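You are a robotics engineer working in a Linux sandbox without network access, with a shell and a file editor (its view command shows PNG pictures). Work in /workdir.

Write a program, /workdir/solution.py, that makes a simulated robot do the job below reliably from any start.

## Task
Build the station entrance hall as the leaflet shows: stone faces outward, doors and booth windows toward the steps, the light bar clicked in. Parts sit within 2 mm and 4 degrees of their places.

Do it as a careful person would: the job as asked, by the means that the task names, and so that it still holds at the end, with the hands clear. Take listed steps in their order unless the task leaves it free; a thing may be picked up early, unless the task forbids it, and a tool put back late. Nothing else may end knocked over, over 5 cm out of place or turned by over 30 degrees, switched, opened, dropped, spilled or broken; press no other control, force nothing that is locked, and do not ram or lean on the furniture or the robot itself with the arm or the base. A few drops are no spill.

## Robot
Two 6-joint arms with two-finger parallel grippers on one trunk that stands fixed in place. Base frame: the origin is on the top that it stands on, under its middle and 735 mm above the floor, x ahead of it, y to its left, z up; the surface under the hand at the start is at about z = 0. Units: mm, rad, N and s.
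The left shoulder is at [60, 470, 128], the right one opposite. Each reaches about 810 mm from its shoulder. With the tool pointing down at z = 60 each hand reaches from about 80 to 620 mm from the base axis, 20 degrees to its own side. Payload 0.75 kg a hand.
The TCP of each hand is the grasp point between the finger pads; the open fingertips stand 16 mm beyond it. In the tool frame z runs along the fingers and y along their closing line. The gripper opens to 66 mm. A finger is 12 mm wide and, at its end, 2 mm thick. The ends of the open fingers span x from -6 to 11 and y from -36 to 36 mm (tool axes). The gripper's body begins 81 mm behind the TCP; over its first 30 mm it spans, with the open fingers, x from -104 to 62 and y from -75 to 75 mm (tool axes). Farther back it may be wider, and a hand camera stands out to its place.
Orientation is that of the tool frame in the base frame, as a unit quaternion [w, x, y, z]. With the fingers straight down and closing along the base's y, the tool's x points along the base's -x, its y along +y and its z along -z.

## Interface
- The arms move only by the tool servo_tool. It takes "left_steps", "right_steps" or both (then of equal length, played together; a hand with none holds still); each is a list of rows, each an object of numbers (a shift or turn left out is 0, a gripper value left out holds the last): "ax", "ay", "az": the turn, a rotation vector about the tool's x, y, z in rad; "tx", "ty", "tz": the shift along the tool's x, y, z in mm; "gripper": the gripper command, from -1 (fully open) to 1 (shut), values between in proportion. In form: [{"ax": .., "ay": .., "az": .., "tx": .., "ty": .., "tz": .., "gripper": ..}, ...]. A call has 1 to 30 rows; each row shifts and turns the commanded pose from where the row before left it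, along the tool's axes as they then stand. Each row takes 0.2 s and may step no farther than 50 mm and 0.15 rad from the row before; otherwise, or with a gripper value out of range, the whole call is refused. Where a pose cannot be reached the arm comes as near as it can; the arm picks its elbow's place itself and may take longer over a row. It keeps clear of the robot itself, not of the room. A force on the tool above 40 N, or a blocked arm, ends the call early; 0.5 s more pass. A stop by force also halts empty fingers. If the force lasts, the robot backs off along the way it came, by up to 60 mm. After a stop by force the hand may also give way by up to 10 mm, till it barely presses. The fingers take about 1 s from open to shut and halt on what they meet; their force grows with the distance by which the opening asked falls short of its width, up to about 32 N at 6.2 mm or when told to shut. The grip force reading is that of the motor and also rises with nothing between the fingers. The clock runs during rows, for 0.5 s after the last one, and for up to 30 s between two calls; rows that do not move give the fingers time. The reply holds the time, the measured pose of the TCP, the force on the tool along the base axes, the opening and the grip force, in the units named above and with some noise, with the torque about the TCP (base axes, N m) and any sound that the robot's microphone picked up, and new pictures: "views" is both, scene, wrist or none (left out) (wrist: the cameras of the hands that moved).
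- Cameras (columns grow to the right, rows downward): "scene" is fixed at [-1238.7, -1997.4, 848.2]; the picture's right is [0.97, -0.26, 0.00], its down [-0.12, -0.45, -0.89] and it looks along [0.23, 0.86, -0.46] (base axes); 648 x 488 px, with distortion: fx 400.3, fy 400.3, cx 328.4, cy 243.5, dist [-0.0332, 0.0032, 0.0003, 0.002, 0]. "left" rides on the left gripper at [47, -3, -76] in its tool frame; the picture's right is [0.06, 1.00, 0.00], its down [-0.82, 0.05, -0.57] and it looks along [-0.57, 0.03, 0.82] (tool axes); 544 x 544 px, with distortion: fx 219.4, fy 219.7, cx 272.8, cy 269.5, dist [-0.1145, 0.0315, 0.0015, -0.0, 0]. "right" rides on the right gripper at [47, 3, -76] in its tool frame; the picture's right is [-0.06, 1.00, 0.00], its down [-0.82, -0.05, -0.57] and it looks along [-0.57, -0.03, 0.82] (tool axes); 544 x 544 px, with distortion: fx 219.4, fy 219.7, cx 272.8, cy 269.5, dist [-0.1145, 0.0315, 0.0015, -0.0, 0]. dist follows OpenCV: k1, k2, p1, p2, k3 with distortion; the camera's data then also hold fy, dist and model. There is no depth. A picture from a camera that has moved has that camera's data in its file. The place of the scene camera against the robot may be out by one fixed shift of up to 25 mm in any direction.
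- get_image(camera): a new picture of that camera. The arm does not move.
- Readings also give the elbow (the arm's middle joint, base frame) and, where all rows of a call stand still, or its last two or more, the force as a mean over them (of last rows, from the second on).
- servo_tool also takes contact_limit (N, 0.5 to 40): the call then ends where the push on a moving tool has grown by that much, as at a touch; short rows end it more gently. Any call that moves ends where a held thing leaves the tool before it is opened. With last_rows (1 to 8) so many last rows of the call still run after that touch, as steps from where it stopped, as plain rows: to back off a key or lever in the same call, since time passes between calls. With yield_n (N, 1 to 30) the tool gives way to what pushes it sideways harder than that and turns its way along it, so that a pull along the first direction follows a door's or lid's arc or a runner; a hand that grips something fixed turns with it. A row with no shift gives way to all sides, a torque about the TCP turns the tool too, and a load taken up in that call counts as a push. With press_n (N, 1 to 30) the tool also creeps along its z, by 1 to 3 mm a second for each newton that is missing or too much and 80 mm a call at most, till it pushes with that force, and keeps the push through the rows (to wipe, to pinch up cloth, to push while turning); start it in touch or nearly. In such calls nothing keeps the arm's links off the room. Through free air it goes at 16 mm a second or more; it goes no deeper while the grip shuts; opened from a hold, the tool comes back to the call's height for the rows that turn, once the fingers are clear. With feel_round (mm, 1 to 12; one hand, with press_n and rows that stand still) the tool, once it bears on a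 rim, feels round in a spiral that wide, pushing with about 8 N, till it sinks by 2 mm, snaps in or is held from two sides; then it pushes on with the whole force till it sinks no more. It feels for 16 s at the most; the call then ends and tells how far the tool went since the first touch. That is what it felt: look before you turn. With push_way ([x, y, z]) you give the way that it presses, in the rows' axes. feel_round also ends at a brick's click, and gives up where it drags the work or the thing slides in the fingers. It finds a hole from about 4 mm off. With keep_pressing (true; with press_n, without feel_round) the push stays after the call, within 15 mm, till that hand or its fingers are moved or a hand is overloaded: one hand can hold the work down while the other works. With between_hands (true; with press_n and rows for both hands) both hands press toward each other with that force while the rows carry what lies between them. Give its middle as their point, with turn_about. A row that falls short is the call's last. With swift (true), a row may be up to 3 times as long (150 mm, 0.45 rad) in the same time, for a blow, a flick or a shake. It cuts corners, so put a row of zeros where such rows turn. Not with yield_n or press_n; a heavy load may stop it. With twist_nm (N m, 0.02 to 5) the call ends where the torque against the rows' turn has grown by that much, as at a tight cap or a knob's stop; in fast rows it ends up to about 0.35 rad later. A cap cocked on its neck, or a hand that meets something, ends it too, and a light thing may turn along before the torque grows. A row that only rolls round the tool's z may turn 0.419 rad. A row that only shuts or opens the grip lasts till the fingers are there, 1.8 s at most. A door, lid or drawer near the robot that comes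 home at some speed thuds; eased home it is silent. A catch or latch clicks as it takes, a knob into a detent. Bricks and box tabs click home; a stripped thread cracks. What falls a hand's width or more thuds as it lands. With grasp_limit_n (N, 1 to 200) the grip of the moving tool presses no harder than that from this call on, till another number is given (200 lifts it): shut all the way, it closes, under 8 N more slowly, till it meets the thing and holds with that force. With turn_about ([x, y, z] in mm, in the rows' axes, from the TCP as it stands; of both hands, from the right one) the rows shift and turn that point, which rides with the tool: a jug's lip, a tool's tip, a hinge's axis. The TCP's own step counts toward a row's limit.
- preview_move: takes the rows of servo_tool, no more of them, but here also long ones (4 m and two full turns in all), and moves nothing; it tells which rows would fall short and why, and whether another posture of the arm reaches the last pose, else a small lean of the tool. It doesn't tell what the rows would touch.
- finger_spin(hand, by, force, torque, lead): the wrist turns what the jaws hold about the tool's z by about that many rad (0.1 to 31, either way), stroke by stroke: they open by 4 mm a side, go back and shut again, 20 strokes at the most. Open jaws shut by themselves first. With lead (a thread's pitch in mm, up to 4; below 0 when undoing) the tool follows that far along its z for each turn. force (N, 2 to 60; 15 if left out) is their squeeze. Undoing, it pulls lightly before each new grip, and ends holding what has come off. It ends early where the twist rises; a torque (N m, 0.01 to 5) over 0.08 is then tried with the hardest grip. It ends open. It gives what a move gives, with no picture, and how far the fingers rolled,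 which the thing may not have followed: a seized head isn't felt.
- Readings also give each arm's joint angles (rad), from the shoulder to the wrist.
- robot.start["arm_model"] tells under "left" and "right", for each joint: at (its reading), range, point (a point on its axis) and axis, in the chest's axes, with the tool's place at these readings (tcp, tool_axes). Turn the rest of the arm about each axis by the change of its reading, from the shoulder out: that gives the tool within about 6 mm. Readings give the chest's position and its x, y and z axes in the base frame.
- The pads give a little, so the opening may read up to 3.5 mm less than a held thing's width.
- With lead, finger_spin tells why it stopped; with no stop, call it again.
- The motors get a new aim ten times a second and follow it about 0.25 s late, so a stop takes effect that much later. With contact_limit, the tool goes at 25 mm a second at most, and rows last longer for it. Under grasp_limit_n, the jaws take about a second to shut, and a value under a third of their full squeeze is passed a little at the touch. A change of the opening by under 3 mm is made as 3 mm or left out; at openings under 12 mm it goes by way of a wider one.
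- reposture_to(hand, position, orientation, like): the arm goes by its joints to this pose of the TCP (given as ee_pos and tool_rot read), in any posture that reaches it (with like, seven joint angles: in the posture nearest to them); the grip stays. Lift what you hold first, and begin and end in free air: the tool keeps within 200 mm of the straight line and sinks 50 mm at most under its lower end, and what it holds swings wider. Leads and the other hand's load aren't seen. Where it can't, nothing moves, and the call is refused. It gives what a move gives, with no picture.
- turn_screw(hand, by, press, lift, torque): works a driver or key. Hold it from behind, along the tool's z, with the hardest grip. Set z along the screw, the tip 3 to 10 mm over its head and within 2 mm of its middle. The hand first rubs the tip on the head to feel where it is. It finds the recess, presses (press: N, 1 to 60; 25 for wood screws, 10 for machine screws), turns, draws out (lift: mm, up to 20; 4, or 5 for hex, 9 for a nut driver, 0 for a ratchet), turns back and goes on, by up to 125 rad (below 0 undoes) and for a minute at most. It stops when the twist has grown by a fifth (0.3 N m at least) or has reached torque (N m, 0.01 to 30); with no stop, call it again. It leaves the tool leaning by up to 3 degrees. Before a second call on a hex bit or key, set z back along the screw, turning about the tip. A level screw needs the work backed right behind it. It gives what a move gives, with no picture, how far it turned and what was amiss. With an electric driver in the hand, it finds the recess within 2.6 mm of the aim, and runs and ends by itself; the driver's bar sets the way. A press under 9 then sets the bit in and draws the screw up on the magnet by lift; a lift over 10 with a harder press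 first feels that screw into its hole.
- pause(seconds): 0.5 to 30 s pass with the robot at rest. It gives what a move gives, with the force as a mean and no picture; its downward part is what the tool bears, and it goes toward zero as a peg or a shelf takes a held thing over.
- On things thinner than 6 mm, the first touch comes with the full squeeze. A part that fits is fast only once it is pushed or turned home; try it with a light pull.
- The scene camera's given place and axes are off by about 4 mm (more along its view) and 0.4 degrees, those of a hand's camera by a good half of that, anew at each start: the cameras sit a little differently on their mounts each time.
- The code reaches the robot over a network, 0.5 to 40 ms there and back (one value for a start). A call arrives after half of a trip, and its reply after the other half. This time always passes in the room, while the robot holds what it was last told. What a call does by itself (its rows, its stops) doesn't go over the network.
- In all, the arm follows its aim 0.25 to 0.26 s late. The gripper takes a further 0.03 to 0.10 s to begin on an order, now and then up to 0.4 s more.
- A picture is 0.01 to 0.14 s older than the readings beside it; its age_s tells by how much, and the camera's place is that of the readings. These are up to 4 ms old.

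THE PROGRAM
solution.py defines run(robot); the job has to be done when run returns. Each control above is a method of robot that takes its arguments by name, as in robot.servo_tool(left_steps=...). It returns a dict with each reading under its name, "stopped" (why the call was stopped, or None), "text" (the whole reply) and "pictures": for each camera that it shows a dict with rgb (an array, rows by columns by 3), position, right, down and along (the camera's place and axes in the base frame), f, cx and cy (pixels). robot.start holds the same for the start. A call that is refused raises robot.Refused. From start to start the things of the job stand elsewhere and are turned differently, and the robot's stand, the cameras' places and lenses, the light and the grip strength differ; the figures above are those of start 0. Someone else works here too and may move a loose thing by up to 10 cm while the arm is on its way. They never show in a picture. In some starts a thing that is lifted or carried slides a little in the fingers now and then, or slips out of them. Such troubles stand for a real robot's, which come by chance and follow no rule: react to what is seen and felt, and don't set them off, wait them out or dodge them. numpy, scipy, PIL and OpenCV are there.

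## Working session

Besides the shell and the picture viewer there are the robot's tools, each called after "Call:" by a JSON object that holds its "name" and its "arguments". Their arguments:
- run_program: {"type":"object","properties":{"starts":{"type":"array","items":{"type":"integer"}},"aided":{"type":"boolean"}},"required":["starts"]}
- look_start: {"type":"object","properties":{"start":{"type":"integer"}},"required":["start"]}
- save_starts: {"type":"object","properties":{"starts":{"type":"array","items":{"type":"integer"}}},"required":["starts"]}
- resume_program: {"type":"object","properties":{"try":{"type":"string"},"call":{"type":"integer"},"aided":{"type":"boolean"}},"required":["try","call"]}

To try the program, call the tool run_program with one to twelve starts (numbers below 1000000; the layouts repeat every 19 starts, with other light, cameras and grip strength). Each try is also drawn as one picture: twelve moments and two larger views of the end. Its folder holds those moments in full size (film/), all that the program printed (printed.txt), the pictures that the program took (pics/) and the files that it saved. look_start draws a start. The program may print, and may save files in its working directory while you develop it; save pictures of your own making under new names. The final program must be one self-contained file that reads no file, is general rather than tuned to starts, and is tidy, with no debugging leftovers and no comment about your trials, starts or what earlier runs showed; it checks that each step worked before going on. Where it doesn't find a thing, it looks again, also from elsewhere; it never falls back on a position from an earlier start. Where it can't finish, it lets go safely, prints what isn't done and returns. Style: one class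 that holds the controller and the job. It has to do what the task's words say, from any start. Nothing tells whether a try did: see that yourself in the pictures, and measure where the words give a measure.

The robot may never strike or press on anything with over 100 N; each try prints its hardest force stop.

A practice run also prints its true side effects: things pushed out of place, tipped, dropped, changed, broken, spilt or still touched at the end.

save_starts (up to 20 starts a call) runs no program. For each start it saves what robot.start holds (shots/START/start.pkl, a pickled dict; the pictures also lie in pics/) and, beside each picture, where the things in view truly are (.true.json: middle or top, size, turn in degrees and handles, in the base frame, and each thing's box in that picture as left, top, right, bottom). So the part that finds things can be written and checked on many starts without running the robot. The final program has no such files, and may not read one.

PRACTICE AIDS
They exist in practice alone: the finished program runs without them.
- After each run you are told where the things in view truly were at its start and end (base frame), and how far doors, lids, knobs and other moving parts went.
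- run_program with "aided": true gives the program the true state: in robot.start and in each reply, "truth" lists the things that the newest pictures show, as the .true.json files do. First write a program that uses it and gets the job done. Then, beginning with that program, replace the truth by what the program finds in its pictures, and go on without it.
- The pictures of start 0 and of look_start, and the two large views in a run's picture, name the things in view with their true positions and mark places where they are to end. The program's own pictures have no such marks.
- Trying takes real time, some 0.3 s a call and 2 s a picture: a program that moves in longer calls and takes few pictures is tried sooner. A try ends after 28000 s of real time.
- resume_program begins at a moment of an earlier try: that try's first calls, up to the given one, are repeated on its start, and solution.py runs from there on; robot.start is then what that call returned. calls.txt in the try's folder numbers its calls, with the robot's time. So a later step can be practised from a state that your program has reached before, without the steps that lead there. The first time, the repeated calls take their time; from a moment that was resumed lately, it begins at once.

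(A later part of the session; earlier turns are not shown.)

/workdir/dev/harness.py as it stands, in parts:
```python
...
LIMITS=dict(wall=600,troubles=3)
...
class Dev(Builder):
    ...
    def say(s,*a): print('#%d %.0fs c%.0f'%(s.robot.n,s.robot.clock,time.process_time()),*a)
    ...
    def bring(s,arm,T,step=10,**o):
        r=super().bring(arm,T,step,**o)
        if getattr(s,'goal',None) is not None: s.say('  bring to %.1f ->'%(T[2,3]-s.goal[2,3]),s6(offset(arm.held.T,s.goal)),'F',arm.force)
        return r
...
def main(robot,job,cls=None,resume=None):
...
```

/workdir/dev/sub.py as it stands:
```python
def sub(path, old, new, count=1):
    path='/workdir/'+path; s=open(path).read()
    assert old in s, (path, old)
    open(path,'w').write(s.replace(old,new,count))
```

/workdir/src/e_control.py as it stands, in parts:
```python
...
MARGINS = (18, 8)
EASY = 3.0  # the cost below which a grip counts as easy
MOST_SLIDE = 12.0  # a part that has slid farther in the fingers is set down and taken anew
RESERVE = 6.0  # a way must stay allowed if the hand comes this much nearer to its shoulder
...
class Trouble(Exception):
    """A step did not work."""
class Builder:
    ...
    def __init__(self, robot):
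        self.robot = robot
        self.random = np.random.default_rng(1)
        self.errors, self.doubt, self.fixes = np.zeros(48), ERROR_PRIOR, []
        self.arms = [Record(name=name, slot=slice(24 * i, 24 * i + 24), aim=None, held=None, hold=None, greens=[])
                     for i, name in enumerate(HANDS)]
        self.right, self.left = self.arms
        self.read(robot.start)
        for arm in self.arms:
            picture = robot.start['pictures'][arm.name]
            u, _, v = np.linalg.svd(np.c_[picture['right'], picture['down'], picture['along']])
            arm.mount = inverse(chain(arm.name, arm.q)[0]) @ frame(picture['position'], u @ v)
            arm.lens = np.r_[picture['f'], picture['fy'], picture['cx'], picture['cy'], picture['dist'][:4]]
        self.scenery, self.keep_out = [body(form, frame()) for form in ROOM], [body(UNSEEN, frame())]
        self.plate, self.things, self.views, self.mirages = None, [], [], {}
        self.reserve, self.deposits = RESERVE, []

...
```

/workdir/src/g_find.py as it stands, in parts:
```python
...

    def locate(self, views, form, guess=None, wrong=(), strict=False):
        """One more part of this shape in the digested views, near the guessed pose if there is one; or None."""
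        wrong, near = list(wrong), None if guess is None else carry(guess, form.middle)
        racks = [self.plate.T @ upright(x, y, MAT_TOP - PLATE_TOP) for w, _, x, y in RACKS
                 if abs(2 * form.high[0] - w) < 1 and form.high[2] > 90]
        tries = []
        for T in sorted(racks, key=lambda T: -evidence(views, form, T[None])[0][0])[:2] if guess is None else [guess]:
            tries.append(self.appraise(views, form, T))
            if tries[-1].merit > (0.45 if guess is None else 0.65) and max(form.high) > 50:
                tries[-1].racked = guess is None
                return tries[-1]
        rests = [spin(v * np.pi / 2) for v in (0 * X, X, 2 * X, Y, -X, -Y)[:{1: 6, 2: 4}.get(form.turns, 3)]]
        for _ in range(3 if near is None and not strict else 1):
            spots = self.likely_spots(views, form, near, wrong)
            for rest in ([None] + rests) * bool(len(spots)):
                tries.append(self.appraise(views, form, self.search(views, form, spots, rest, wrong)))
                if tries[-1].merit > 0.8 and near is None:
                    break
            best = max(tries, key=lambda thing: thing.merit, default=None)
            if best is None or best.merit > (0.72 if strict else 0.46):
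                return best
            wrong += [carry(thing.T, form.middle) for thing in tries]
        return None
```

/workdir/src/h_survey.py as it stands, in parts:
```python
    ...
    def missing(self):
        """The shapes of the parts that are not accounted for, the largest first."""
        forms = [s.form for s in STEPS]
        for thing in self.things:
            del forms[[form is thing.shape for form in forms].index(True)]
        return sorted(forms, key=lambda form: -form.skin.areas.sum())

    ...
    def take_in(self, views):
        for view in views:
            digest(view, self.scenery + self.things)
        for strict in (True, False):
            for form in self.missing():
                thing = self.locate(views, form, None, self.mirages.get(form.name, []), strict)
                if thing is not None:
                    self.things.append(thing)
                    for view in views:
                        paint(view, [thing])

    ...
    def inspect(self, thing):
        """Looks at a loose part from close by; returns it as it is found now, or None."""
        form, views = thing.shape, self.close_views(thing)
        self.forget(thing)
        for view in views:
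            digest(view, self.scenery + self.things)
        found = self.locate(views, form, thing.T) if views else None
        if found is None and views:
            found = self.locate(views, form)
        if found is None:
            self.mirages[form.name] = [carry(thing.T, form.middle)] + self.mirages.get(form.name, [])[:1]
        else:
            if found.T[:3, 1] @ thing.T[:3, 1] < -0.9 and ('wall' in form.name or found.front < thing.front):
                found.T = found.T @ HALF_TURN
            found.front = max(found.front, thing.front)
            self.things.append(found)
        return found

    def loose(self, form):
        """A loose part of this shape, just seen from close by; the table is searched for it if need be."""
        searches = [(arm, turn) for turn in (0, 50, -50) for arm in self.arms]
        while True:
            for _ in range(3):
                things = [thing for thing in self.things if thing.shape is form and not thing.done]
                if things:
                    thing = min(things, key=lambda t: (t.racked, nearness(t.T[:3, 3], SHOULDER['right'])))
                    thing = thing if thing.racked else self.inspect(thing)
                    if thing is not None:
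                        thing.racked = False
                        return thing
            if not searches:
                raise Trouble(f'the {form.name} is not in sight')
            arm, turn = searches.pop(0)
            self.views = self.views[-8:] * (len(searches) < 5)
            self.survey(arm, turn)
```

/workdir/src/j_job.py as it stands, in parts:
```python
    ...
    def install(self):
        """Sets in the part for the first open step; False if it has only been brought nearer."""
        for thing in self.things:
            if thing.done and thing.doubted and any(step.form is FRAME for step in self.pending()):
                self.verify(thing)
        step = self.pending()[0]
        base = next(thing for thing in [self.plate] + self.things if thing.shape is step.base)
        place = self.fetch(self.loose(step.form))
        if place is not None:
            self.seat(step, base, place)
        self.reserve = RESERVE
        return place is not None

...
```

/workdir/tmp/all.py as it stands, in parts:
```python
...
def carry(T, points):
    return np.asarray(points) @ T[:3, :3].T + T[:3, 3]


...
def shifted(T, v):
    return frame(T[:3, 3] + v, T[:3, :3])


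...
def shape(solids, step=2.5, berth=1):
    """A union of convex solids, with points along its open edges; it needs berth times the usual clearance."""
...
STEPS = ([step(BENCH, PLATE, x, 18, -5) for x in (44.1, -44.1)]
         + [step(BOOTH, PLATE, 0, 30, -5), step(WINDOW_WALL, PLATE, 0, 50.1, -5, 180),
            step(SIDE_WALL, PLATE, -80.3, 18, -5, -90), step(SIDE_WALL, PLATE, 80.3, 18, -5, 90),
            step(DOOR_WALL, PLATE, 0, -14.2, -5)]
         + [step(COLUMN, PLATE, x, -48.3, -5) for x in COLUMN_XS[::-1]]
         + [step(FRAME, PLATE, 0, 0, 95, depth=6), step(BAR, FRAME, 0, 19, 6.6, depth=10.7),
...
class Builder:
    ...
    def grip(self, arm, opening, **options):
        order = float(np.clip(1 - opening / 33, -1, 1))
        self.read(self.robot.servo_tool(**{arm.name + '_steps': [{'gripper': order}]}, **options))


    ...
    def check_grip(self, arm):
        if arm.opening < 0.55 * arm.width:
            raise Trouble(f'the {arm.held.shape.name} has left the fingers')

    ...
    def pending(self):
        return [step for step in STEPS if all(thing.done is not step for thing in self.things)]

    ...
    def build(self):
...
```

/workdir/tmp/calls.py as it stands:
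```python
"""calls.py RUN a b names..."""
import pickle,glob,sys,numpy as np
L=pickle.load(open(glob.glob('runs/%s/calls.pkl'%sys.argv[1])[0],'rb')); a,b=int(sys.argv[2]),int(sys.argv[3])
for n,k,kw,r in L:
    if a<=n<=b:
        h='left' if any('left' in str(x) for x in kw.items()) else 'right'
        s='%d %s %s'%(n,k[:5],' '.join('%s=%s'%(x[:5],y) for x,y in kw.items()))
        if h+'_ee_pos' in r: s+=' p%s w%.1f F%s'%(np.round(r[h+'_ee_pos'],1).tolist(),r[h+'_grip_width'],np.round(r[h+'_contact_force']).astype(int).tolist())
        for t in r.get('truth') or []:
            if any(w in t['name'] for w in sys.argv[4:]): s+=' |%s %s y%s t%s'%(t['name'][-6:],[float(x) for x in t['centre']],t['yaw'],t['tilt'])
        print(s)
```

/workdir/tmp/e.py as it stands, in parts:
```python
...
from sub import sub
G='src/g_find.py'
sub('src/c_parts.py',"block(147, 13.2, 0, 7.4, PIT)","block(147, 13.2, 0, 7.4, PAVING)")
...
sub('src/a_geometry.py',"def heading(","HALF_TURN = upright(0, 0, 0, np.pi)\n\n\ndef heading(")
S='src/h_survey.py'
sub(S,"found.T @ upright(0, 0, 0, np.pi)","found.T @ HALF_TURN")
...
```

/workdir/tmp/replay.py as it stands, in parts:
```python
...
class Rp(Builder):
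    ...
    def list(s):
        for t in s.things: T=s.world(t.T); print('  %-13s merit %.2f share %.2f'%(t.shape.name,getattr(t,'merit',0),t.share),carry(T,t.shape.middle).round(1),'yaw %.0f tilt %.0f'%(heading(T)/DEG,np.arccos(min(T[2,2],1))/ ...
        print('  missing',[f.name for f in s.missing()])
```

```bash
cd /workdir && python tmp/calls.py 032_start15 398 428 "side wall" | cut -c1-260; echo; python tmp/calls.py 032_start16 548 562 bench | cut -c1-240; grep -l "left the tool" runs/*/log.txt runs/*/printed.txt runs/*/calls.txt 2>/dev/null
```

```text
398 previ right=19 |e wall [141.0, -307.0, 4.0] y-160.0 t92 |e wall [370.0, -220.0, 66.0] y-180.0 t0
399 servo right=19 p[151.4, -263.0, 159.4] w19.2 F[1, -3, -1] |e wall [141.0, -307.0, 4.0] y-160.0 t92 |e wall [370.0, -220.0, 66.0] y-180.0 t0
400 get_i camer=right |e wall [141.0, -307.0, 4.0] y-160.0 t92 |e wall [370.0, -220.0, 66.0] y-180.0 t0
401 previ right=18 |e wall [141.0, -307.0, 4.0] y-160.0 t92 |e wall [370.0, -220.0, 66.0] y-180.0 t0
402 servo right=18 p[286.5, -448.8, 261.1] w19.2 F[0, 1, -2] |e wall [141.0, -307.0, 4.0] y-160.0 t92 |e wall [370.0, -220.0, 66.0] y-180.0 t0
403 servo right=1 p[287.1, -449.0, 263.2] w58.3 F[0, 1, -2] |e wall [141.0, -307.0, 4.0] y-160.0 t92 |e wall [370.0, -220.0, 66.0] y-180.0 t0
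404 previ right=22 |e wall [141.0, -307.0, 4.0] y-160.0 t92 |e wall [370.0, -220.0, 66.0] y-180.0 t0
405 servo right=19 p[133.5, -314.1, 53.5] w58.3 F[0, 1, 2] |e wall [141.0, -307.0, 4.0] y-160.0 t92 |e wall [370.0, -220.0, 66.0] y-180.0 t0
406 get_i camer=right |e wall [141.0, -307.0, 4.0] y-160.0 t92 |e wall [370.0, -220.0, 66.0] y-180.0 t0
407 servo right=4 p[131.7, -313.2, 26.3] w58.3 F[0, 0, 1] |e wall [141.0, -307.0, 4.0] y-160.0 t92 |e wall [370.0, -220.0, 66.0] y-180.0 t0
408 get_i camer=right |e wall [141.0, -307.0, 4.0] y-160.0 t92 |e wall [370.0, -220.0, 66.0] y-180.0 t0
409 servo right=3 p[132.0, -312.9, 12.9] w58.3 F[0, 1, 2] |e wall [141.0, -307.0, 4.0] y-160.0 t92 |e wall [370.0, -220.0, 66.0] y-180.0 t0
410 servo right=1 p[132.4, -313.3, 12.7] w44.8 F[0, 3, 4] |e wall [141.0, -306.0, 4.0] y-160.0 t92 |e wall [370.0, -220.0, 66.0] y-180.0 t0
411 servo right=3 p[132.1, -313.1, 39.3] w44.8 F[0, -1, -2] |e wall [141.0, -306.0, 31.0] y-160.0 t93 |e wall [370.0, -220.0, 66.0] y-180.0 t0
412 get_i camer=right |e wall [141.0, -306.0, 31.0] y-160.0 t93 |e wall [370.0, -220.0, 66.0] y-180.0 t0
413 previ right=27 |e wall [141.0, -306.0, 31.0] y-160.0 t93 |e wall [370.0, -220.0, 66.0] y-180.0 t0
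414 servo right=30 p[127.2, -109.1, 127.0] w44.8 F[0, -3, -1] |e wall [150.0, -117.0, 119.0] y76.0 t120 |e wall [370.0, -220.0, 66.0] y-180.0 t0
415 servo right=27 p[131.6, 55.6, 36.9] w15.4 F[1, 0, 1] |e wall [131.0, 40.0, 4.0] y3.0 t92 |e wall [370.0, -220.0, 66.0] y-180.0 t0
416 servo right=1 p[131.7, 55.4, 36.6] w30.2 F[0, 0, 0] |e wall [131.0, 40.0, 4.0] y3.0 t92 |e wall [370.0, -220.0, 66.0] y-180.0 t0
417 servo right=4 p[130.7, 54.3, 58.0] w30.2 F[0, -1, -3] |e wall [131.0, 40.0, 4.0] y3.0 t92 |e wall [370.0, -220.0, 66.0] y-180.0 t0
418 previ right=25 |e wall [131.0, 40.0, 4.0] y3.0 t92 |e wall [370.0, -220.0, 66.0] y-180.0 t0
419 servo right=28 p[285.6, -452.2, 255.1] w30.2 F[2, 0, 1] |e wall [131.0, 40.0, 4.0] y3.0 t92 |e wall [370.0, -220.0, 66.0] y-180.0 t0
420 previ left_=18 |e wall [131.0, 40.0, 4.0] y3.0 t92 |e wall [370.0, -220.0, 66.0] y-180.0 t0
421 servo left_=18 p[134.7, 40.5, 116.8] w65.9 F[-1, 3, 0] |e wall [131.0, 40.0, 4.0] y3.0 t92 |e wall [370.0, -220.0, 66.0] y-180.0 t0
422 get_i camer=left |e wall [131.0, 40.0, 4.0] y3.0 t92 |e wall [370.0, -220.0, 66.0] y-180.0 t0
423 previ left_=25 |e wall [131.0, 40.0, 4.0] y3.0 t92 |e wall [370.0, -220.0, 66.0] y-180.0 t0
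424 servo left_=28 p[126.2, 44.2, 121.0] w65.9 F[0, -1, 2] |e wall [131.0, 40.0, 4.0] y3.0 t92 |e wall [370.0, -220.0, 66.0] y-180.0 t0
425 get_i camer=left |e wall [131.0, 40.0, 4.0] y3.0 t92 |e wall [370.0, -220.0, 66.0] y-180.0 t0
426 previ left_=20 |e wall [131.0, 40.0, 4.0] y3.0 t92 |e wall [370.0, -220.0, 66.0] y-180.0 t0
427 servo left_=30 p[251.1, 311.6, 255.1] w65.9 F[1, -1, 1] |e wall [131.0, 40.0, 4.0] y3.0 t92 |e wall [370.0, -220.0, 66.0] y-180.0 t0
428 servo left_=9 p[233.9, 375.0, 256.1] w65.9 F[1, -1, 2] |e wall [131.0, 40.0, 4.0] y3.0 t92 |e wall [370.0, -220.0, 66.0] y-180.0 t0

548 previ left_=7 | bench [248.0, -418.0, 236.0] y-90.0 t11 | bench [370.0, -244.0, 25.0] y-90.0 t0
549 servo left_=13 p[349.8, 28.2, 198.7] w66.0 F[-4, 8, -3] | bench [248.0, -418.0, 236.0] y-90.0 t11 | bench [370.0, -244.0, 25.0] y-90.0 t0
550 get_i camer=left | bench [248.0, -418.0, 236.0] y-90.0 t11 | bench [370.0, -244.0, 25.0] y-90.0 t0
551 previ left_=24 | bench [247.0, -418.0, 235.0] y-90.0 t11 | bench [370.0, -244.0, 25.0] y-90.0 t0
552 servo left_=25 p[233.2, 409.1, 255.7] w66.0 F[1, -1, 2] | bench [247.0, -418.0, 235.0] y-90.0 t11 | bench [370.0, -244.0, 25.0] y-90.0 t0
553 previ right=5 | bench [247.0, -418.0, 235.0] y-90.0 t11 | bench [370.0, -244.0, 25.0] y-90.0 t0
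554 servo right=5 p[246.7, -472.3, 199.7] w32.9 F[3, 1, 2] | bench [247.0, -468.0, 176.0] y-90.0 t11 | bench [370.0, -244.0, 25.0] y-90.0 t0
555 get_i camer=right | bench [247.0, -468.0, 176.0] y-90.0 t11 | bench [370.0, -244.0, 25.0] y-90.0 t0
556 previ right=9 | bench [247.0, -468.0, 176.0] y-90.0 t11 | bench [370.0, -244.0, 25.0] y-90.0 t0
557 servo right=9 p[435.5, -471.6, 199.6] w0.0 F[0, 0, -1] | bench [377.0, -690.0, 6.0] y149.0 t128 | bench [370.0, -244.0, 25.0] y-90.0 t0
558 servo right=1 p[436.2, -471.7, 199.5] w14.9 F[2, -1, 1] | bench [377.0, -690.0, 6.0] y149.0 t128 | bench [370.0, -244.0, 25.0] y-90.0 t0
559 previ right=9 | bench [377.0, -690.0, 6.0] y149.0 t128 | bench [370.0, -244.0, 25.0] y-90.0 t0
560 servo right=9 p[249.4, -472.9, 198.9] w14.9 F[2, 0, 0] | bench [377.0, -690.0, 6.0] y149.0 t128 | bench [370.0, -244.0, 25.0] y-90.0 t0
561 get_i camer=right | bench [377.0, -690.0, 6.0] y149.0 t128 | bench [370.0, -244.0, 25.0] y-90.0 t0
562 previ right=9 | bench [377.0, -690.0, 6.0] y149.0 t128 | bench [370.0, -244.0, 25.0] y-90.0 t0
runs/025_start10/log.txt
runs/032_start15/log.txt
runs/032_start16/log.txt
```

```bash
cd /workdir && grep -n "inspect\|step\|Setback\|Trying" runs/032_start7/log.txt | head -30 | cut -c1-170; ls runs/032_start7/pics/*.png | xargs -n1 basename | sort -n | awk -F_ '$1>340 && $1<620' | tr '\n' ' '
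```

```text
22:#55 94s c37 === step 99 way
23:#63 108s c39 inspect light bar merit 1.07 share 0.89 at (458.6 -200.2 15.1) yaw -90.0 tilt 0.0
33:#92 162s c46 inspect turret merit 0.93 share 0.80 at (475.5 -81.6 31.0) yaw 179.7 tilt 0.0 truth [475. -82.  31.] -90 0
43:#112 193s c51 === step 99 way
44:#112 193s c52 === step 0 bench
45:#118 206s c54 inspect bench merit 0.87 share 0.79 at (109.2 -232.4 8.8) yaw 25.3 tilt 0.0 truth [ 110. -233.    9.] 25 0
68:#152 247s c61 === step 1 bench
69:#164 280s c65 inspect bench merit 0.82 share 0.75 at (193.4 70.4 17.6) yaw 83.4 tilt 0.0 truth [194.  69.  18.] 83 0
203:Setback: the bench does not go into its place.
204:#317 443s c101 inspect bench NONE
205:#343 488s c115 inspect bench NONE
206:#361 527s c130 inspect bench NONE
207:#387 574s c143 inspect bench NONE
208:#409 618s c157 inspect bench NONE
209:#433 660s c173 inspect bench NONE
210:#456 710s c190 inspect bench NONE
211:Setback: the bench is not in sight.
212:#514 817s c228 inspect bench NONE
213:#536 858s c241 inspect bench NONE
214:#562 903s c259 inspect bench NONE
215:#582 946s c275 inspect bench NONE
216:Setback: the bench is not in sight.
217:#606 984s c288 inspect bench merit 0.53 share 0.49 at (489.5 317.8 8.4) yaw -13.6 tilt 82.3 truth [470.   9.  96.] -176 30 BAD
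220:Setback: the bench is no longer where it was.
221:#620 1020s c302 inspect bench NONE
222:#646 1054s c309 inspect bench merit 0.50 share 0.41 at (511.1 277.6 8.4) yaw -8.1 tilt 0.0 truth [476.   2.  93.] -177 29 BAD
225:Setback: the bench is no longer where it was.
226:#659 1083s c319 inspect bench NONE
227:#701 1158s c341 inspect bench NONE
228:#726 1203s c354 inspect bench NONE
349_right.png 353_right.png 356_right.png 359_right.png 362_right.png 365_right.png 368_right.png 372_right.png 377_left.png 380_left.png 384_left.png 387_left.png 390_left.png 393_left.png 397_left.png 400_left.png 405_right.png 408_right.png 411_right.png 414_right.png 418_right.png 421_right.png 424_right.png 427_right.png 433_left.png 436_left.png 439_left.png 442_left.png 447_right.png 451_right.png 454_right.png 457_right.png 460_right.png 463_right.png 466_right.png 469_right.png 473_right.png 476_right.png 482_left.png 485_left.png 488_left.png 491_left.png 497_right.png 500_right.png 503_right.png 506_right.png 509_right.png 512_right.png 515_right.png 519_right.png 524_left.png 527_left.png 530_left.png 533_left.png 539_right.png 542_right.png 545_right.png 548_right.png 551_right.png 554_right.png 557_right.png 561_right.png 566_left.png 569_left.png 572_left.png 575_left.png 580_right.png 583_right.png 587_right.png 590_right.png 593_right.png 596_right.png 599_right.png 602_right.png 607_left.png 610_left.png 614_left.png 617_left.png 
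```

```bash
cd /workdir && python - <<'EOF'
import sys; sys.path.insert(0,'dev')
from sub import sub
sub('src/e_control.py',"EASY = 3.0 ","FAIR, SURE = 0.46, 0.72  # the merits from which a find counts, and from which it is beyond doubt\nEASY = 3.0 ")
sub('src/e_control.py',"self.reserve, self.deposits = RESERVE, []","self.reserve, self.standard, self.deposits = RESERVE, FAIR, []")
sub('src/g_find.py',"def locate(self, views, form, guess=None, wrong=(), strict=False):\n        \"\"\"One more part of this shape in the digested views, near the guessed pose if there is one; or None.\"\"\"",
 "def locate(self, views, form, least, guess=None, wrong=()):\n        \"\"\"A part of this shape and at least this merit in the digested views, near the guess if there is one; or None.\"\"\"")
sub('src/g_find.py',"3 if near is None and not strict else 1","3 if near is None and least < SURE else 1")
sub('src/g_find.py',"best.merit > (0.72 if strict else 0.46)","best.merit > least")
sub('src/h_survey.py',"""        for strict in (True, False):
            for form in self.missing():
                thing = self.locate(views, form, None, self.mirages.get(form.name, []), strict)""",
"""        for least in (SURE, self.standard):
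            for form in self.missing():
                thing = self.locate(views, form, least, None, self.mirages.get(form.name, []))""")
sub('src/h_survey.py',"""        found = self.locate(views, form, thing.T) if views else None
        if found is None and views:
            found = self.locate(views, form)
        if found is None:
            self.mirages[form.name] = [carry(thing.T, form.middle)] + self.mirages.get(form.name, [])[:1]
""","""        found = self.locate(views, form, self.standard - 0.1 * (thing.merit > 0.55), thing.T) if views else None
        if found is None and views:
            found = self.locate(views, form, self.standard)
        if found is None:
            self.mirages.setdefault(form.name, []).append(carry(thing.T, form.middle))
""")
sub('src/h_survey.py',"""            if not searches:
                raise Trouble(f'the {form.name} is not in sight')""","""            if not searches:
                self.mirages, self.standard = {}, max(self.standard - 0.05, 0.3)
                raise Trouble(f'the {form.name} is not in sight')""")
sub('src/j_job.py',"        self.reserve = RESERVE\n","        self.reserve, self.standard, self.mirages = RESERVE, FAIR, {}\n")
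EOF
grep -n "locate(" src/* tmp/*.py dev/*.py | cut -c1-170
```

```text
src/g_find.py:126:    def locate(self, views, form, least, guess=None, wrong=()):
src/h_survey.py:76:                thing = self.locate(views, form, least, None, self.mirages.get(form.name, []))
src/h_survey.py:107:        found = self.locate(views, form, self.standard - 0.1 * (thing.merit > 0.55), thing.T) if views else None
src/h_survey.py:109:            found = self.locate(views, form, self.standard)
tmp/all.py:1272:    def locate(self, views, form, guess=None, wrong=(), strict=False):
tmp/all.py:1370:                thing = self.locate(views, form, None, self.mirages.get(form.name, []), strict)
tmp/all.py:1401:        found = self.locate(views, form, thing.T) if views else None
tmp/all.py:1403:            found = self.locate(views, form)
tmp/bias.py:3:def locate(img,Tc,bodies,i,stages,extra=False):
tmp/bias.py:20:        Tc,b,rms,w,n=locate(img.astype(np.float32),Tb[j],bodies,0,[(14,[8,6,5,4,3]),(6,[3,2,2,1.5]),(3,[1,1,.8,.8,.7])])
tmp/det.py:39:            th=b.locate(V,form,strict=strict)
tmp/e.py:16:sub(G,"""    def locate(self, views, form, guess=None, wrong=()):
tmp/e.py:18:""","""    def locate(self, views, form, guess=None, wrong=(), strict=False):
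tmp/e.py:41:            thing = self.locate(views, form, None, self.mirages.get(form.name, []))
tmp/e.py:48:                thing = self.locate(views, form, None, self.mirages.get(form.name, []), strict)
tmp/e.py:73:            th=b.locate(V,form)
tmp/e.py:76:            th=b.locate(V,form,strict=strict)
tmp/loc6.py:4:def locate(img,Tc,bodies,i,stages,coarse=0):
tmp/loc6.py:28:        Tc,rms,fr=locate(img,T0@E,bodies,0,[(12,[6,5,4,3]),(5,[3,2,1.5]),(3,[1,.8,.7])],36 if j==0 or p['tag']=='big' else 0)
tmp/solution_035.py:1260:    def locate(self, views, form, guess=None, wrong=(), strict=False):
tmp/solution_035.py:1358:                thing = self.locate(views, form, None, self.mirages.get(form.name, []), strict)
tmp/solution_035.py:1383:        found = self.locate(views, form, thing.T) if views else None
tmp/solution_035.py:1385:            found = self.locate(views, form)
tmp/t2.py:20:    f=s.locate(V,BENCH,thing.T)
```

```bash
cd /workdir && cat >> dev/harness.py <<'EOF'
class Clumsy(Dev):
    """lets go on purpose: LIMITS['drops'] = {(step, 'lift' | 'hover')}"""
    def due(s,phase):
        k=([t is s.pending()[0] for t in STEPS].index(True),phase) if s.pending() else None
        if k in LIMITS['drops'] and s.right.held is not None and s.right.held.shape is s.pending()[0].form: LIMITS['drops'].remove(k); return True
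    def drop(s,arm):
        s.say('DROP',arm.held.shape.name,'from',arm.held.T[:3,3].round()); s.grip(arm,max(arm.opening+8,13)); s.robot.pause(seconds=1); s.grip(arm,0); s.check_grip(arm); s.say('  caught again')
    def grasp(s,arm,thing,grip):
        ok=super().grasp(arm,thing,grip)
        if ok and arm is s.right and s.due('lift'): s.bring(arm,shifted(arm.held.T,Z*28)); s.drop(arm)
        return ok
    def watch(s,T):
        if s.due('hover'): s.drop(s.right)
        return super().watch(T)
    def install(s):
        if [t is s.pending()[0] for t in STEPS].index(True)>LIMITS.get('last',99): raise KeyboardInterrupt('done')
        return super().install()
EOF
cat > solution.py <<'EOF'
import sys,os
sys.path.insert(0,'/workdir/dev')
from harness import *
L,H='lift','hover'
DROPS={66:([(1,H),(3,L),(7,L),(13,L),(16,H),(17,H)],99),
       72:([(0,H),(2,H),(4,L),(5,L),(8,L)],9),
       73:([(2,L),(4,H),(5,H),(7,H)],8),
       74:([(3,H),(6,L),(9,L),(10,H)],11),
       75:([(3,L),(6,H),(12,L),(13,H),(14,L),(15,H),(17,L)],99),
       76:([(7,L),(8,L),(9,H),(12,H),(14,H),(15,L),(16,L)],99),
       77:([(3,L),(4,L),(5,H),(6,L)],7),
       78:([(0,L),(1,H),(3,H),(4,H)],6)}
def job(b):
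    d,last=DROPS[int(os.getcwd().split('start')[-1])]
    LIMITS.update(wall=3600,troubles=12,total=len(d)+5,cpu=800,drops=list(d),last=last)
    b.build()
def run(robot):
    main(robot,job,Clumsy)
EOF
python -c "import solution"
```

```text
(no output)
```

Call:
{"name": "run_program", "arguments": {"starts": [66,72,73,74,75,76,77,78], "aided": true}}

```text
start 66: the program ran to its end; ended at 1043 s after 637 calls; force stops 1, the hardest at 40 N; side effects: none; picture: runs/042_start66/film.png
truly, at the start (base frame, mm): window wall middle [405.0, 35.0, 59.0], turned -90.0 degrees; door wall middle [350.0, 35.0, 59.0], turned -90.0 degrees; short side wall middle [295.0, 85.0, 59.0], turned -90.0 degrees; double bench middle [196.0, 52.0, 18.0], turned 21.0 degrees; short side wall middle [295.0, -15.0, 59.0], turned -90.0 degrees; ticket booth middle [159.0, -10.0, 16.0], turned -165.0 degrees; column middle [235.0, 135.0, 62.0], turned -90.0 degrees; column middle [235.0, 95.0, 62.0], turned -90.0 degrees; column middle [235.0, 55.0, 62.0], turned -90.0 degrees; column middle [235.0, 15.0, 62.0], turned -90.0 degrees; column middle [235.0, -25.0, 62.0], turned -90.0 degrees; column middle [235.0, -65.0, 62.0], turned -90.0 degrees; ceiling frame middle [275.0, -435.0, 20.0], turned -90.0 degrees; gabled roof middle [457.0, -493.0, 31.0], turned 2.0 degrees; clock turret middle [467.0, -29.0, 31.0], turned -60.0 degrees; light bar middle [184.0, -148.0, 12.0], turned 13.0 degrees
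truly, at the end (base frame, mm): window wall middle [401.0, -200.0, 66.0], turned 90.0 degrees; door wall middle [338.0, -201.0, 66.0], turned -90.0 degrees; short side wall middle [369.0, -280.0, 66.0], turned 0.0 degrees; short side wall middle [369.0, -121.0, 66.0], turned 180.0 degrees; ticket booth middle [381.0, -200.0, 34.0], turned -90.0 degrees; column middle [235.0, 135.0, 62.0], turned -90.0 degrees; column middle [235.0, 95.0, 62.0], turned -90.0 degrees; column middle [235.0, 55.0, 62.0], turned -90.0 degrees; column middle [235.0, 15.0, 62.0], turned -90.0 degrees; column middle [304.0, -281.0, 69.0], turned 0.0 degrees; column middle [256.0, -111.0, 21.0], turned -157.0 degrees; ceiling frame middle [275.0, -435.0, 20.0], turned -90.0 degrees; gabled roof middle [457.0, -493.0, 31.0], turned 2.0 degrees; dome middle [158.0, -275.0, 15.0], turned -85.0 degrees; light bar middle [139.0, -149.0, 4.0], turned -60.0 degrees; stepped podium middle [343.0, -200.0, 15.0], turned -90.0 degrees
KeyboardInterrupt: too many setbacks

start 72: the program ran to its end; ended at 1725 s after 1582 calls; force stops 1, the hardest at 44 N; side effects: hall seat0 is still touched; picture: runs/042_start72/film.png
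truly, at the start (base frame, mm): window wall middle [405.0, -65.0, 59.0], turned -90.0 degrees; door wall middle [350.0, -65.0, 59.0], turned -90.0 degrees; short side wall middle [295.0, -15.0, 59.0], turned -90.0 degrees; short side wall middle [295.0, -115.0, 59.0], turned -90.0 degrees; double bench middle [144.0, -328.0, 9.0], turned 99.0 degrees; ticket booth middle [146.0, -249.0, 18.0], turned -76.0 degrees; column middle [235.0, 35.0, 62.0], turned -90.0 degrees; column middle [235.0, -5.0, 62.0], turned -90.0 degrees; column middle [235.0, -45.0, 62.0], turned -90.0 degrees; column middle [235.0, -85.0, 62.0], turned -90.0 degrees; column middle [235.0, -125.0, 62.0], turned -90.0 degrees; column middle [235.0, -165.0, 62.0], turned -90.0 degrees; ceiling frame middle [247.0, -516.0, 20.0], turned -107.0 degrees; gabled roof middle [430.0, -550.0, 31.0], turned -90.0 degrees; dome middle [475.0, -412.0, 24.0], turned -90.0 degrees; light bar middle [458.0, -300.0, 13.0], turned -90.0 degrees
truly, at the end (base frame, mm): window wall middle [393.0, -69.0, 59.0], turned -91.0 degrees; door wall middle [338.0, -68.0, 59.0], turned -91.0 degrees; short side wall middle [284.0, -17.0, 59.0], turned -91.0 degrees; double bench middle [369.0, -343.0, 33.0], turned 89.0 degrees; short side wall middle [282.0, -117.0, 59.0], turned -91.0 degrees; double bench middle [352.0, -347.0, 26.0], turned -91.0 degrees; ticket booth middle [146.0, -249.0, 18.0], turned -76.0 degrees; column middle [225.0, 34.0, 62.0], turned -91.0 degrees; column middle [224.0, -6.0, 62.0], turned -91.0 degrees; column middle [224.0, -46.0, 62.0], turned -91.0 degrees; column middle [223.0, -86.0, 62.0], turned -91.0 degrees; column middle [222.0, -126.0, 62.0], turned -91.0 degrees; column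 middle [222.0, -166.0, 62.0], turned -91.0 degrees; ceiling frame middle [228.0, -518.0, 20.0], turned -108.0 degrees; gabled roof middle [411.0, -554.0, 31.0], turned -91.0 degrees; dome middle [458.0, -417.0, 24.0], turned -91.0 degrees
KeyboardInterrupt: too many setbacks

start 73: the program ran to its end; ended at 2134 s after 1130 calls; force stops 13, the hardest at 59 N; side effects: none; picture: runs/042_start73/film.png
truly, at the start (base frame, mm): window wall middle [405.0, 35.0, 59.0], turned -90.0 degrees; door wall middle [350.0, 35.0, 59.0], turned -90.0 degrees; short side wall middle [295.0, 85.0, 59.0], turned -90.0 degrees; double bench middle [66.0, 107.0, 9.0], turned 58.0 degrees; short side wall middle [295.0, -15.0, 59.0], turned -90.0 degrees; double bench middle [181.0, -413.0, 15.0], turned 0.0 degrees; ticket booth middle [129.0, -177.0, 18.0], turned 51.0 degrees; column middle [235.0, 135.0, 62.0], turned -90.0 degrees; column middle [235.0, 95.0, 62.0], turned -90.0 degrees; column middle [235.0, 55.0, 62.0], turned -90.0 degrees; column middle [235.0, 15.0, 62.0], turned -90.0 degrees; column middle [235.0, -25.0, 62.0], turned -90.0 degrees; column middle [235.0, -65.0, 62.0], turned -90.0 degrees; ceiling frame middle [275.0, -435.0, 20.0], turned -90.0 degrees; gabled roof middle [430.0, -450.0, 31.0], turned -90.0 degrees; clock turret middle [285.0, -72.0, 31.0], turned -81.0 degrees
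truly, at the end (base frame, mm): window wall middle [402.0, -200.0, 66.0], turned 90.0 degrees; door wall middle [350.0, 35.0, 59.0], turned -90.0 degrees; short side wall middle [369.0, -120.0, 66.0], turned 180.0 degrees; double bench middle [370.0, -156.0, 25.0], turned 90.0 degrees; short side wall middle [161.0, -224.0, 50.0], turned 91.0 degrees; ticket booth middle [382.0, -200.0, 34.0], turned -89.0 degrees; column middle [235.0, 135.0, 62.0], turned -90.0 degrees; column middle [235.0, 95.0, 62.0], turned -90.0 degrees; column middle [235.0, 55.0, 62.0], turned -90.0 degrees; column middle [235.0, 15.0, 62.0], turned -90.0 degrees; column middle [235.0, -25.0, 62.0], turned -90.0 degrees; column middle [235.0, -65.0, 62.0], turned -90.0 degrees; ceiling frame middle [275.0, -435.0, 20.0], turned -90.0 degrees; gabled roof middle [430.0, -450.0, 31.0], turned -90.0 degrees; clock turret middle [285.0, -72.0, 31.0], turned -81.0 degrees; dome middle [440.0, -332.0, 24.0], turned -14.0 degrees

start 74: the program ran to its end; ended at 1640 s after 766 calls; force stops 0; side effects: none; picture: runs/042_start74/film.png
truly, at the start (base frame, mm): window wall middle [405.0, 35.0, 59.0], turned -90.0 degrees; door wall middle [350.0, 35.0, 59.0], turned -90.0 degrees; short side wall middle [295.0, 85.0, 59.0], turned -90.0 degrees; double bench middle [111.0, -97.0, 9.0], turned 179.0 degrees; short side wall middle [295.0, -15.0, 59.0], turned -90.0 degrees; ticket booth middle [448.0, 41.0, 27.0], turned -40.0 degrees; column middle [235.0, 135.0, 62.0], turned -90.0 degrees; column middle [235.0, 95.0, 62.0], turned -90.0 degrees; column middle [235.0, 55.0, 62.0], turned -90.0 degrees; column middle [235.0, 15.0, 62.0], turned -90.0 degrees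; column middle [235.0, -25.0, 62.0], turned -90.0 degrees; column middle [235.0, -65.0, 62.0], turned -90.0 degrees; ceiling frame middle [275.0, -435.0, 20.0], turned -90.0 degrees; gabled roof middle [456.0, -531.0, 31.0], turned 155.0 degrees; clock turret middle [366.0, 173.0, 31.0], turned 158.0 degrees; dome middle [231.0, -314.0, 24.0], turned -10.0 degrees
truly, at the end (base frame, mm): window wall middle [134.0, -105.0, 50.0], turned 118.0 degrees; door wall middle [350.0, 35.0, 59.0], turned -90.0 degrees; short side wall middle [295.0, 85.0, 59.0], turned -90.0 degrees; double bench middle [369.0, -157.0, 25.0], turned -90.0 degrees; short side wall middle [295.0, -15.0, 59.0], turned -90.0 degrees; double bench middle [369.0, -245.0, 25.0], turned 90.0 degrees; ticket booth middle [381.0, -200.0, 34.0], turned -90.0 degrees; column middle [235.0, 135.0, 62.0], turned -90.0 degrees; column middle [235.0, 95.0, 62.0], turned -90.0 degrees; column middle [235.0, 55.0, 62.0], turned -90.0 degrees; column middle [235.0, 15.0, 62.0], turned -90.0 degrees; column middle [235.0, -25.0, 62.0], turned -90.0 degrees; column middle [235.0, -65.0, 62.0], turned -90.0 degrees; ceiling frame middle [275.0, -435.0, 20.0], turned -90.0 degrees; gabled roof middle [456.0, -531.0, 31.0], turned 155.0 degrees; dome middle [231.0, -314.0, 24.0], turned -10.0 degrees
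KeyboardInterrupt: cpu limit

start 75: the program ran to its end; ended at 847 s after 491 calls; force stops 1, the hardest at 40 N; side effects: none; picture: runs/042_start75/film.png
truly, at the start (base frame, mm): window wall middle [405.0, 35.0, 59.0], turned -90.0 degrees; door wall middle [350.0, 35.0, 59.0], turned -90.0 degrees; short side wall middle [295.0, 85.0, 59.0], turned -90.0 degrees; double bench middle [166.0, -71.0, 9.0], turned -88.0 degrees; short side wall middle [295.0, -15.0, 59.0], turned -90.0 degrees; double bench middle [97.0, -328.0, 9.0], turned 103.0 degrees; ticket booth middle [105.0, -74.0, 18.0], turned -54.0 degrees; column middle [235.0, 135.0, 62.0], turned -90.0 degrees; column middle [235.0, 95.0, 62.0], turned -90.0 degrees; column middle [235.0, 55.0, 62.0], turned -90.0 degrees; column middle [235.0, 15.0, 62.0], turned -90.0 degrees; column middle [235.0, -25.0, 62.0], turned -90.0 degrees; column middle [235.0, -65.0, 62.0], turned -90.0 degrees; ceiling frame middle [275.0, -435.0, 20.0], turned -90.0 degrees; gabled roof middle [430.0, -450.0, 31.0], turned -90.0 degrees; clock turret middle [459.0, -76.0, 31.0], turned -180.0 degrees
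truly, at the end (base frame, mm): window wall middle [366.0, 35.0, 31.0], turned -90.0 degrees; door wall middle [308.0, 35.0, 25.0], turned -90.0 degrees; short side wall middle [252.0, 85.0, 23.0], turned -89.0 degrees; double bench middle [369.0, -156.0, 25.0], turned -90.0 degrees; short side wall middle [252.0, -14.0, 23.0], turned -90.0 degrees; double bench middle [369.0, -244.0, 25.0], turned -90.0 degrees; ticket booth middle [381.0, -200.0, 34.0], turned -90.0 degrees; column middle [235.0, 135.0, 62.0], turned -90.0 degrees; column middle [165.0, 97.0, 12.0], turned -92.0 degrees; column middle [235.0, 55.0, 62.0], turned -90.0 degrees; column middle [235.0, 15.0, 62.0], turned -90.0 degrees; column middle [163.0, -25.0, 12.0], turned -90.0 degrees; column middle [235.0, -65.0, 62.0], turned -90.0 degrees; ceiling frame middle [275.0, -435.0, 20.0], turned -90.0 degrees; gabled roof middle [430.0, -450.0, 31.0], turned -90.0 degrees; clock turret middle [459.0, -76.0, 31.0], turned -180.0 degrees
KeyboardInterrupt: too many setbacks

start 76: the program ran to its end; ended at 1673 s after 1055 calls; force stops 0; side effects: none; picture: runs/042_start76/film.png
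truly, at the start (base frame, mm): window wall middle [405.0, 35.0, 59.0], turned -90.0 degrees; door wall middle [350.0, 35.0, 59.0], turned -90.0 degrees; short side wall middle [295.0, 85.0, 59.0], turned -90.0 degrees; double bench middle [133.0, 17.0, 9.0], turned 179.0 degrees; short side wall middle [295.0, -15.0, 59.0], turned -90.0 degrees; double bench middle [218.0, -311.0, 18.0], turned 143.0 degrees; ticket booth middle [229.0, -152.0, 27.0], turned 142.0 degrees; column middle [235.0, 135.0, 62.0], turned -90.0 degrees; column middle [235.0, 95.0, 62.0], turned -90.0 degrees; column middle [235.0, 55.0, 62.0], turned -90.0 degrees; column middle [235.0, 15.0, 62.0], turned -90.0 degrees; column middle [235.0, -25.0, 62.0], turned -90.0 degrees; column middle [235.0, -65.0, 62.0], turned -90.0 degrees; ceiling frame middle [275.0, -435.0, 20.0], turned -90.0 degrees; gabled roof middle [430.0, -450.0, 31.0], turned -90.0 degrees; clock turret middle [469.0, -153.0, 31.0], turned 145.0 degrees
truly, at the end (base frame, mm): window wall middle [402.0, -201.0, 66.0], turned 90.0 degrees; door wall middle [338.0, -200.0, 66.0], turned -90.0 degrees; short side wall middle [370.0, -280.0, 66.0], turned 0.0 degrees; short side wall middle [370.0, -120.0, 66.0], turned 180.0 degrees; column middle [304.0, -120.0, 69.0], turned -90.0 degrees; column middle [304.0, -152.0, 69.0], turned 90.0 degrees; column middle [304.0, -184.0, 69.0], turned 90.0 degrees; column middle [304.0, -216.0, 69.0], turned -90.0 degrees; column middle [304.0, -248.0, 69.0], turned 180.0 degrees; column middle [304.0, -280.0, 69.0], turned -180.0 degrees; ceiling frame middle [353.0, -200.0, 127.0], turned -90.0 degrees; gabled roof middle [430.0, -450.0, 31.0], turned -90.0 degrees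; clock turret middle [167.0, -238.0, 22.0], turned 89.0 degrees; dome middle [475.0, -312.0, 24.0], turned -90.0 degrees; light bar middle [372.0, -200.0, 127.0], turned -90.0 degrees; stepped podium middle [343.0, -200.0, 15.0], turned -90.0 degrees
KeyboardInterrupt: too many setbacks

start 77: the program ran to its end; ended at 923 s after 632 calls; force stops 0; side effects: none; picture: runs/042_start77/film.png
truly, at the start (base frame, mm): window wall middle [405.0, 35.0, 59.0], turned -90.0 degrees; door wall middle [350.0, 35.0, 59.0], turned -90.0 degrees; short side wall middle [295.0, 85.0, 59.0], turned -90.0 degrees; double bench middle [451.0, 42.0, 18.0], turned -148.0 degrees; short side wall middle [295.0, -15.0, 59.0], turned -90.0 degrees; double bench middle [221.0, -244.0, 18.0], turned -32.0 degrees; ticket booth middle [131.0, -203.0, 18.0], turned 57.0 degrees; column middle [235.0, 135.0, 62.0], turned -90.0 degrees; column middle [235.0, 95.0, 62.0], turned -90.0 degrees; column middle [235.0, 55.0, 62.0], turned -90.0 degrees; column middle [235.0, 15.0, 62.0], turned -90.0 degrees; column middle [235.0, -25.0, 62.0], turned -90.0 degrees; column middle [235.0, -65.0, 62.0], turned -90.0 degrees; ceiling frame middle [283.0, -474.0, 20.0], turned 93.0 degrees; gabled roof middle [474.0, -539.0, 31.0], turned -40.0 degrees; clock turret middle [312.0, -70.0, 31.0], turned -68.0 degrees
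truly, at the end (base frame, mm): window wall middle [401.0, -200.0, 66.0], turned 90.0 degrees; door wall middle [337.0, -200.0, 66.0], turned -90.0 degrees; short side wall middle [370.0, -280.0, 66.0], turned -1.0 degrees; double bench middle [369.0, -156.0, 25.0], turned 90.0 degrees; short side wall middle [369.0, -120.0, 66.0], turned 179.0 degrees; double bench middle [369.0, -244.0, 25.0], turned 90.0 degrees; ticket booth middle [381.0, -200.0, 34.0], turned -90.0 degrees; column middle [235.0, 135.0, 62.0], turned -90.0 degrees; column middle [235.0, 95.0, 62.0], turned -90.0 degrees; column middle [235.0, 55.0, 62.0], turned -90.0 degrees; column middle [235.0, 15.0, 62.0], turned -90.0 degrees; column middle [235.0, -25.0, 62.0], turned -90.0 degrees; column middle [304.0, -280.0, 69.0], turned 179.0 degrees; ceiling frame middle [283.0, -474.0, 20.0], turned 93.0 degrees; gabled roof middle [474.0, -539.0, 31.0], turned -40.0 degrees; clock turret middle [312.0, -70.0, 31.0], turned -68.0 degrees
KeyboardInterrupt: done

start 78: the program ran to its end; ended at 1442 s after 643 calls; force stops 0; side effects: none; picture: runs/042_start78/film.png
truly, at the start (base frame, mm): window wall middle [405.0, 35.0, 59.0], turned -90.0 degrees; door wall middle [350.0, 35.0, 59.0], turned -90.0 degrees; short side wall middle [295.0, 85.0, 59.0], turned -90.0 degrees; double bench middle [183.0, -33.0, 15.0], turned -16.0 degrees; short side wall middle [295.0, -15.0, 59.0], turned -90.0 degrees; double bench middle [140.0, -228.0, 9.0], turned 58.0 degrees; ticket booth middle [55.0, -101.0, 18.0], turned -177.0 degrees; column middle [235.0, 135.0, 62.0], turned -90.0 degrees; column middle [235.0, 95.0, 62.0], turned -90.0 degrees; column middle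 [235.0, 55.0, 62.0], turned -90.0 degrees; column middle [235.0, 15.0, 62.0], turned -90.0 degrees; column middle [235.0, -25.0, 62.0], turned -90.0 degrees; column middle [235.0, -65.0, 62.0], turned -90.0 degrees; ceiling frame middle [268.0, -415.0, 20.0], turned 77.0 degrees; gabled roof middle [430.0, -450.0, 31.0], turned -90.0 degrees; clock turret middle [467.0, 52.0, 31.0], turned -75.0 degrees
truly, at the end (base frame, mm): window wall middle [172.0, -235.0, 50.0], turned 90.0 degrees; door wall middle [350.0, 35.0, 59.0], turned -90.0 degrees; short side wall middle [295.0, 85.0, 59.0], turned -90.0 degrees; double bench middle [369.0, -157.0, 25.0], turned -90.0 degrees; short side wall middle [295.0, -15.0, 59.0], turned -90.0 degrees; ticket booth middle [381.0, -200.0, 34.0], turned -90.0 degrees; column middle [235.0, 135.0, 62.0], turned -90.0 degrees; column middle [235.0, 95.0, 62.0], turned -90.0 degrees; column middle [235.0, 55.0, 62.0], turned -90.0 degrees; column middle [235.0, 15.0, 62.0], turned -90.0 degrees; column middle [235.0, -25.0, 62.0], turned -90.0 degrees; column middle [235.0, -65.0, 62.0], turned -90.0 degrees; ceiling frame middle [268.0, -415.0, 20.0], turned 77.0 degrees; gabled roof middle [430.0, -450.0, 31.0], turned -90.0 degrees; clock turret middle [467.0, 52.0, 31.0], turned -75.0 degrees; light bar middle [118.0, -150.0, 4.0], turned -119.0 degrees
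KeyboardInterrupt: cpu limit
```

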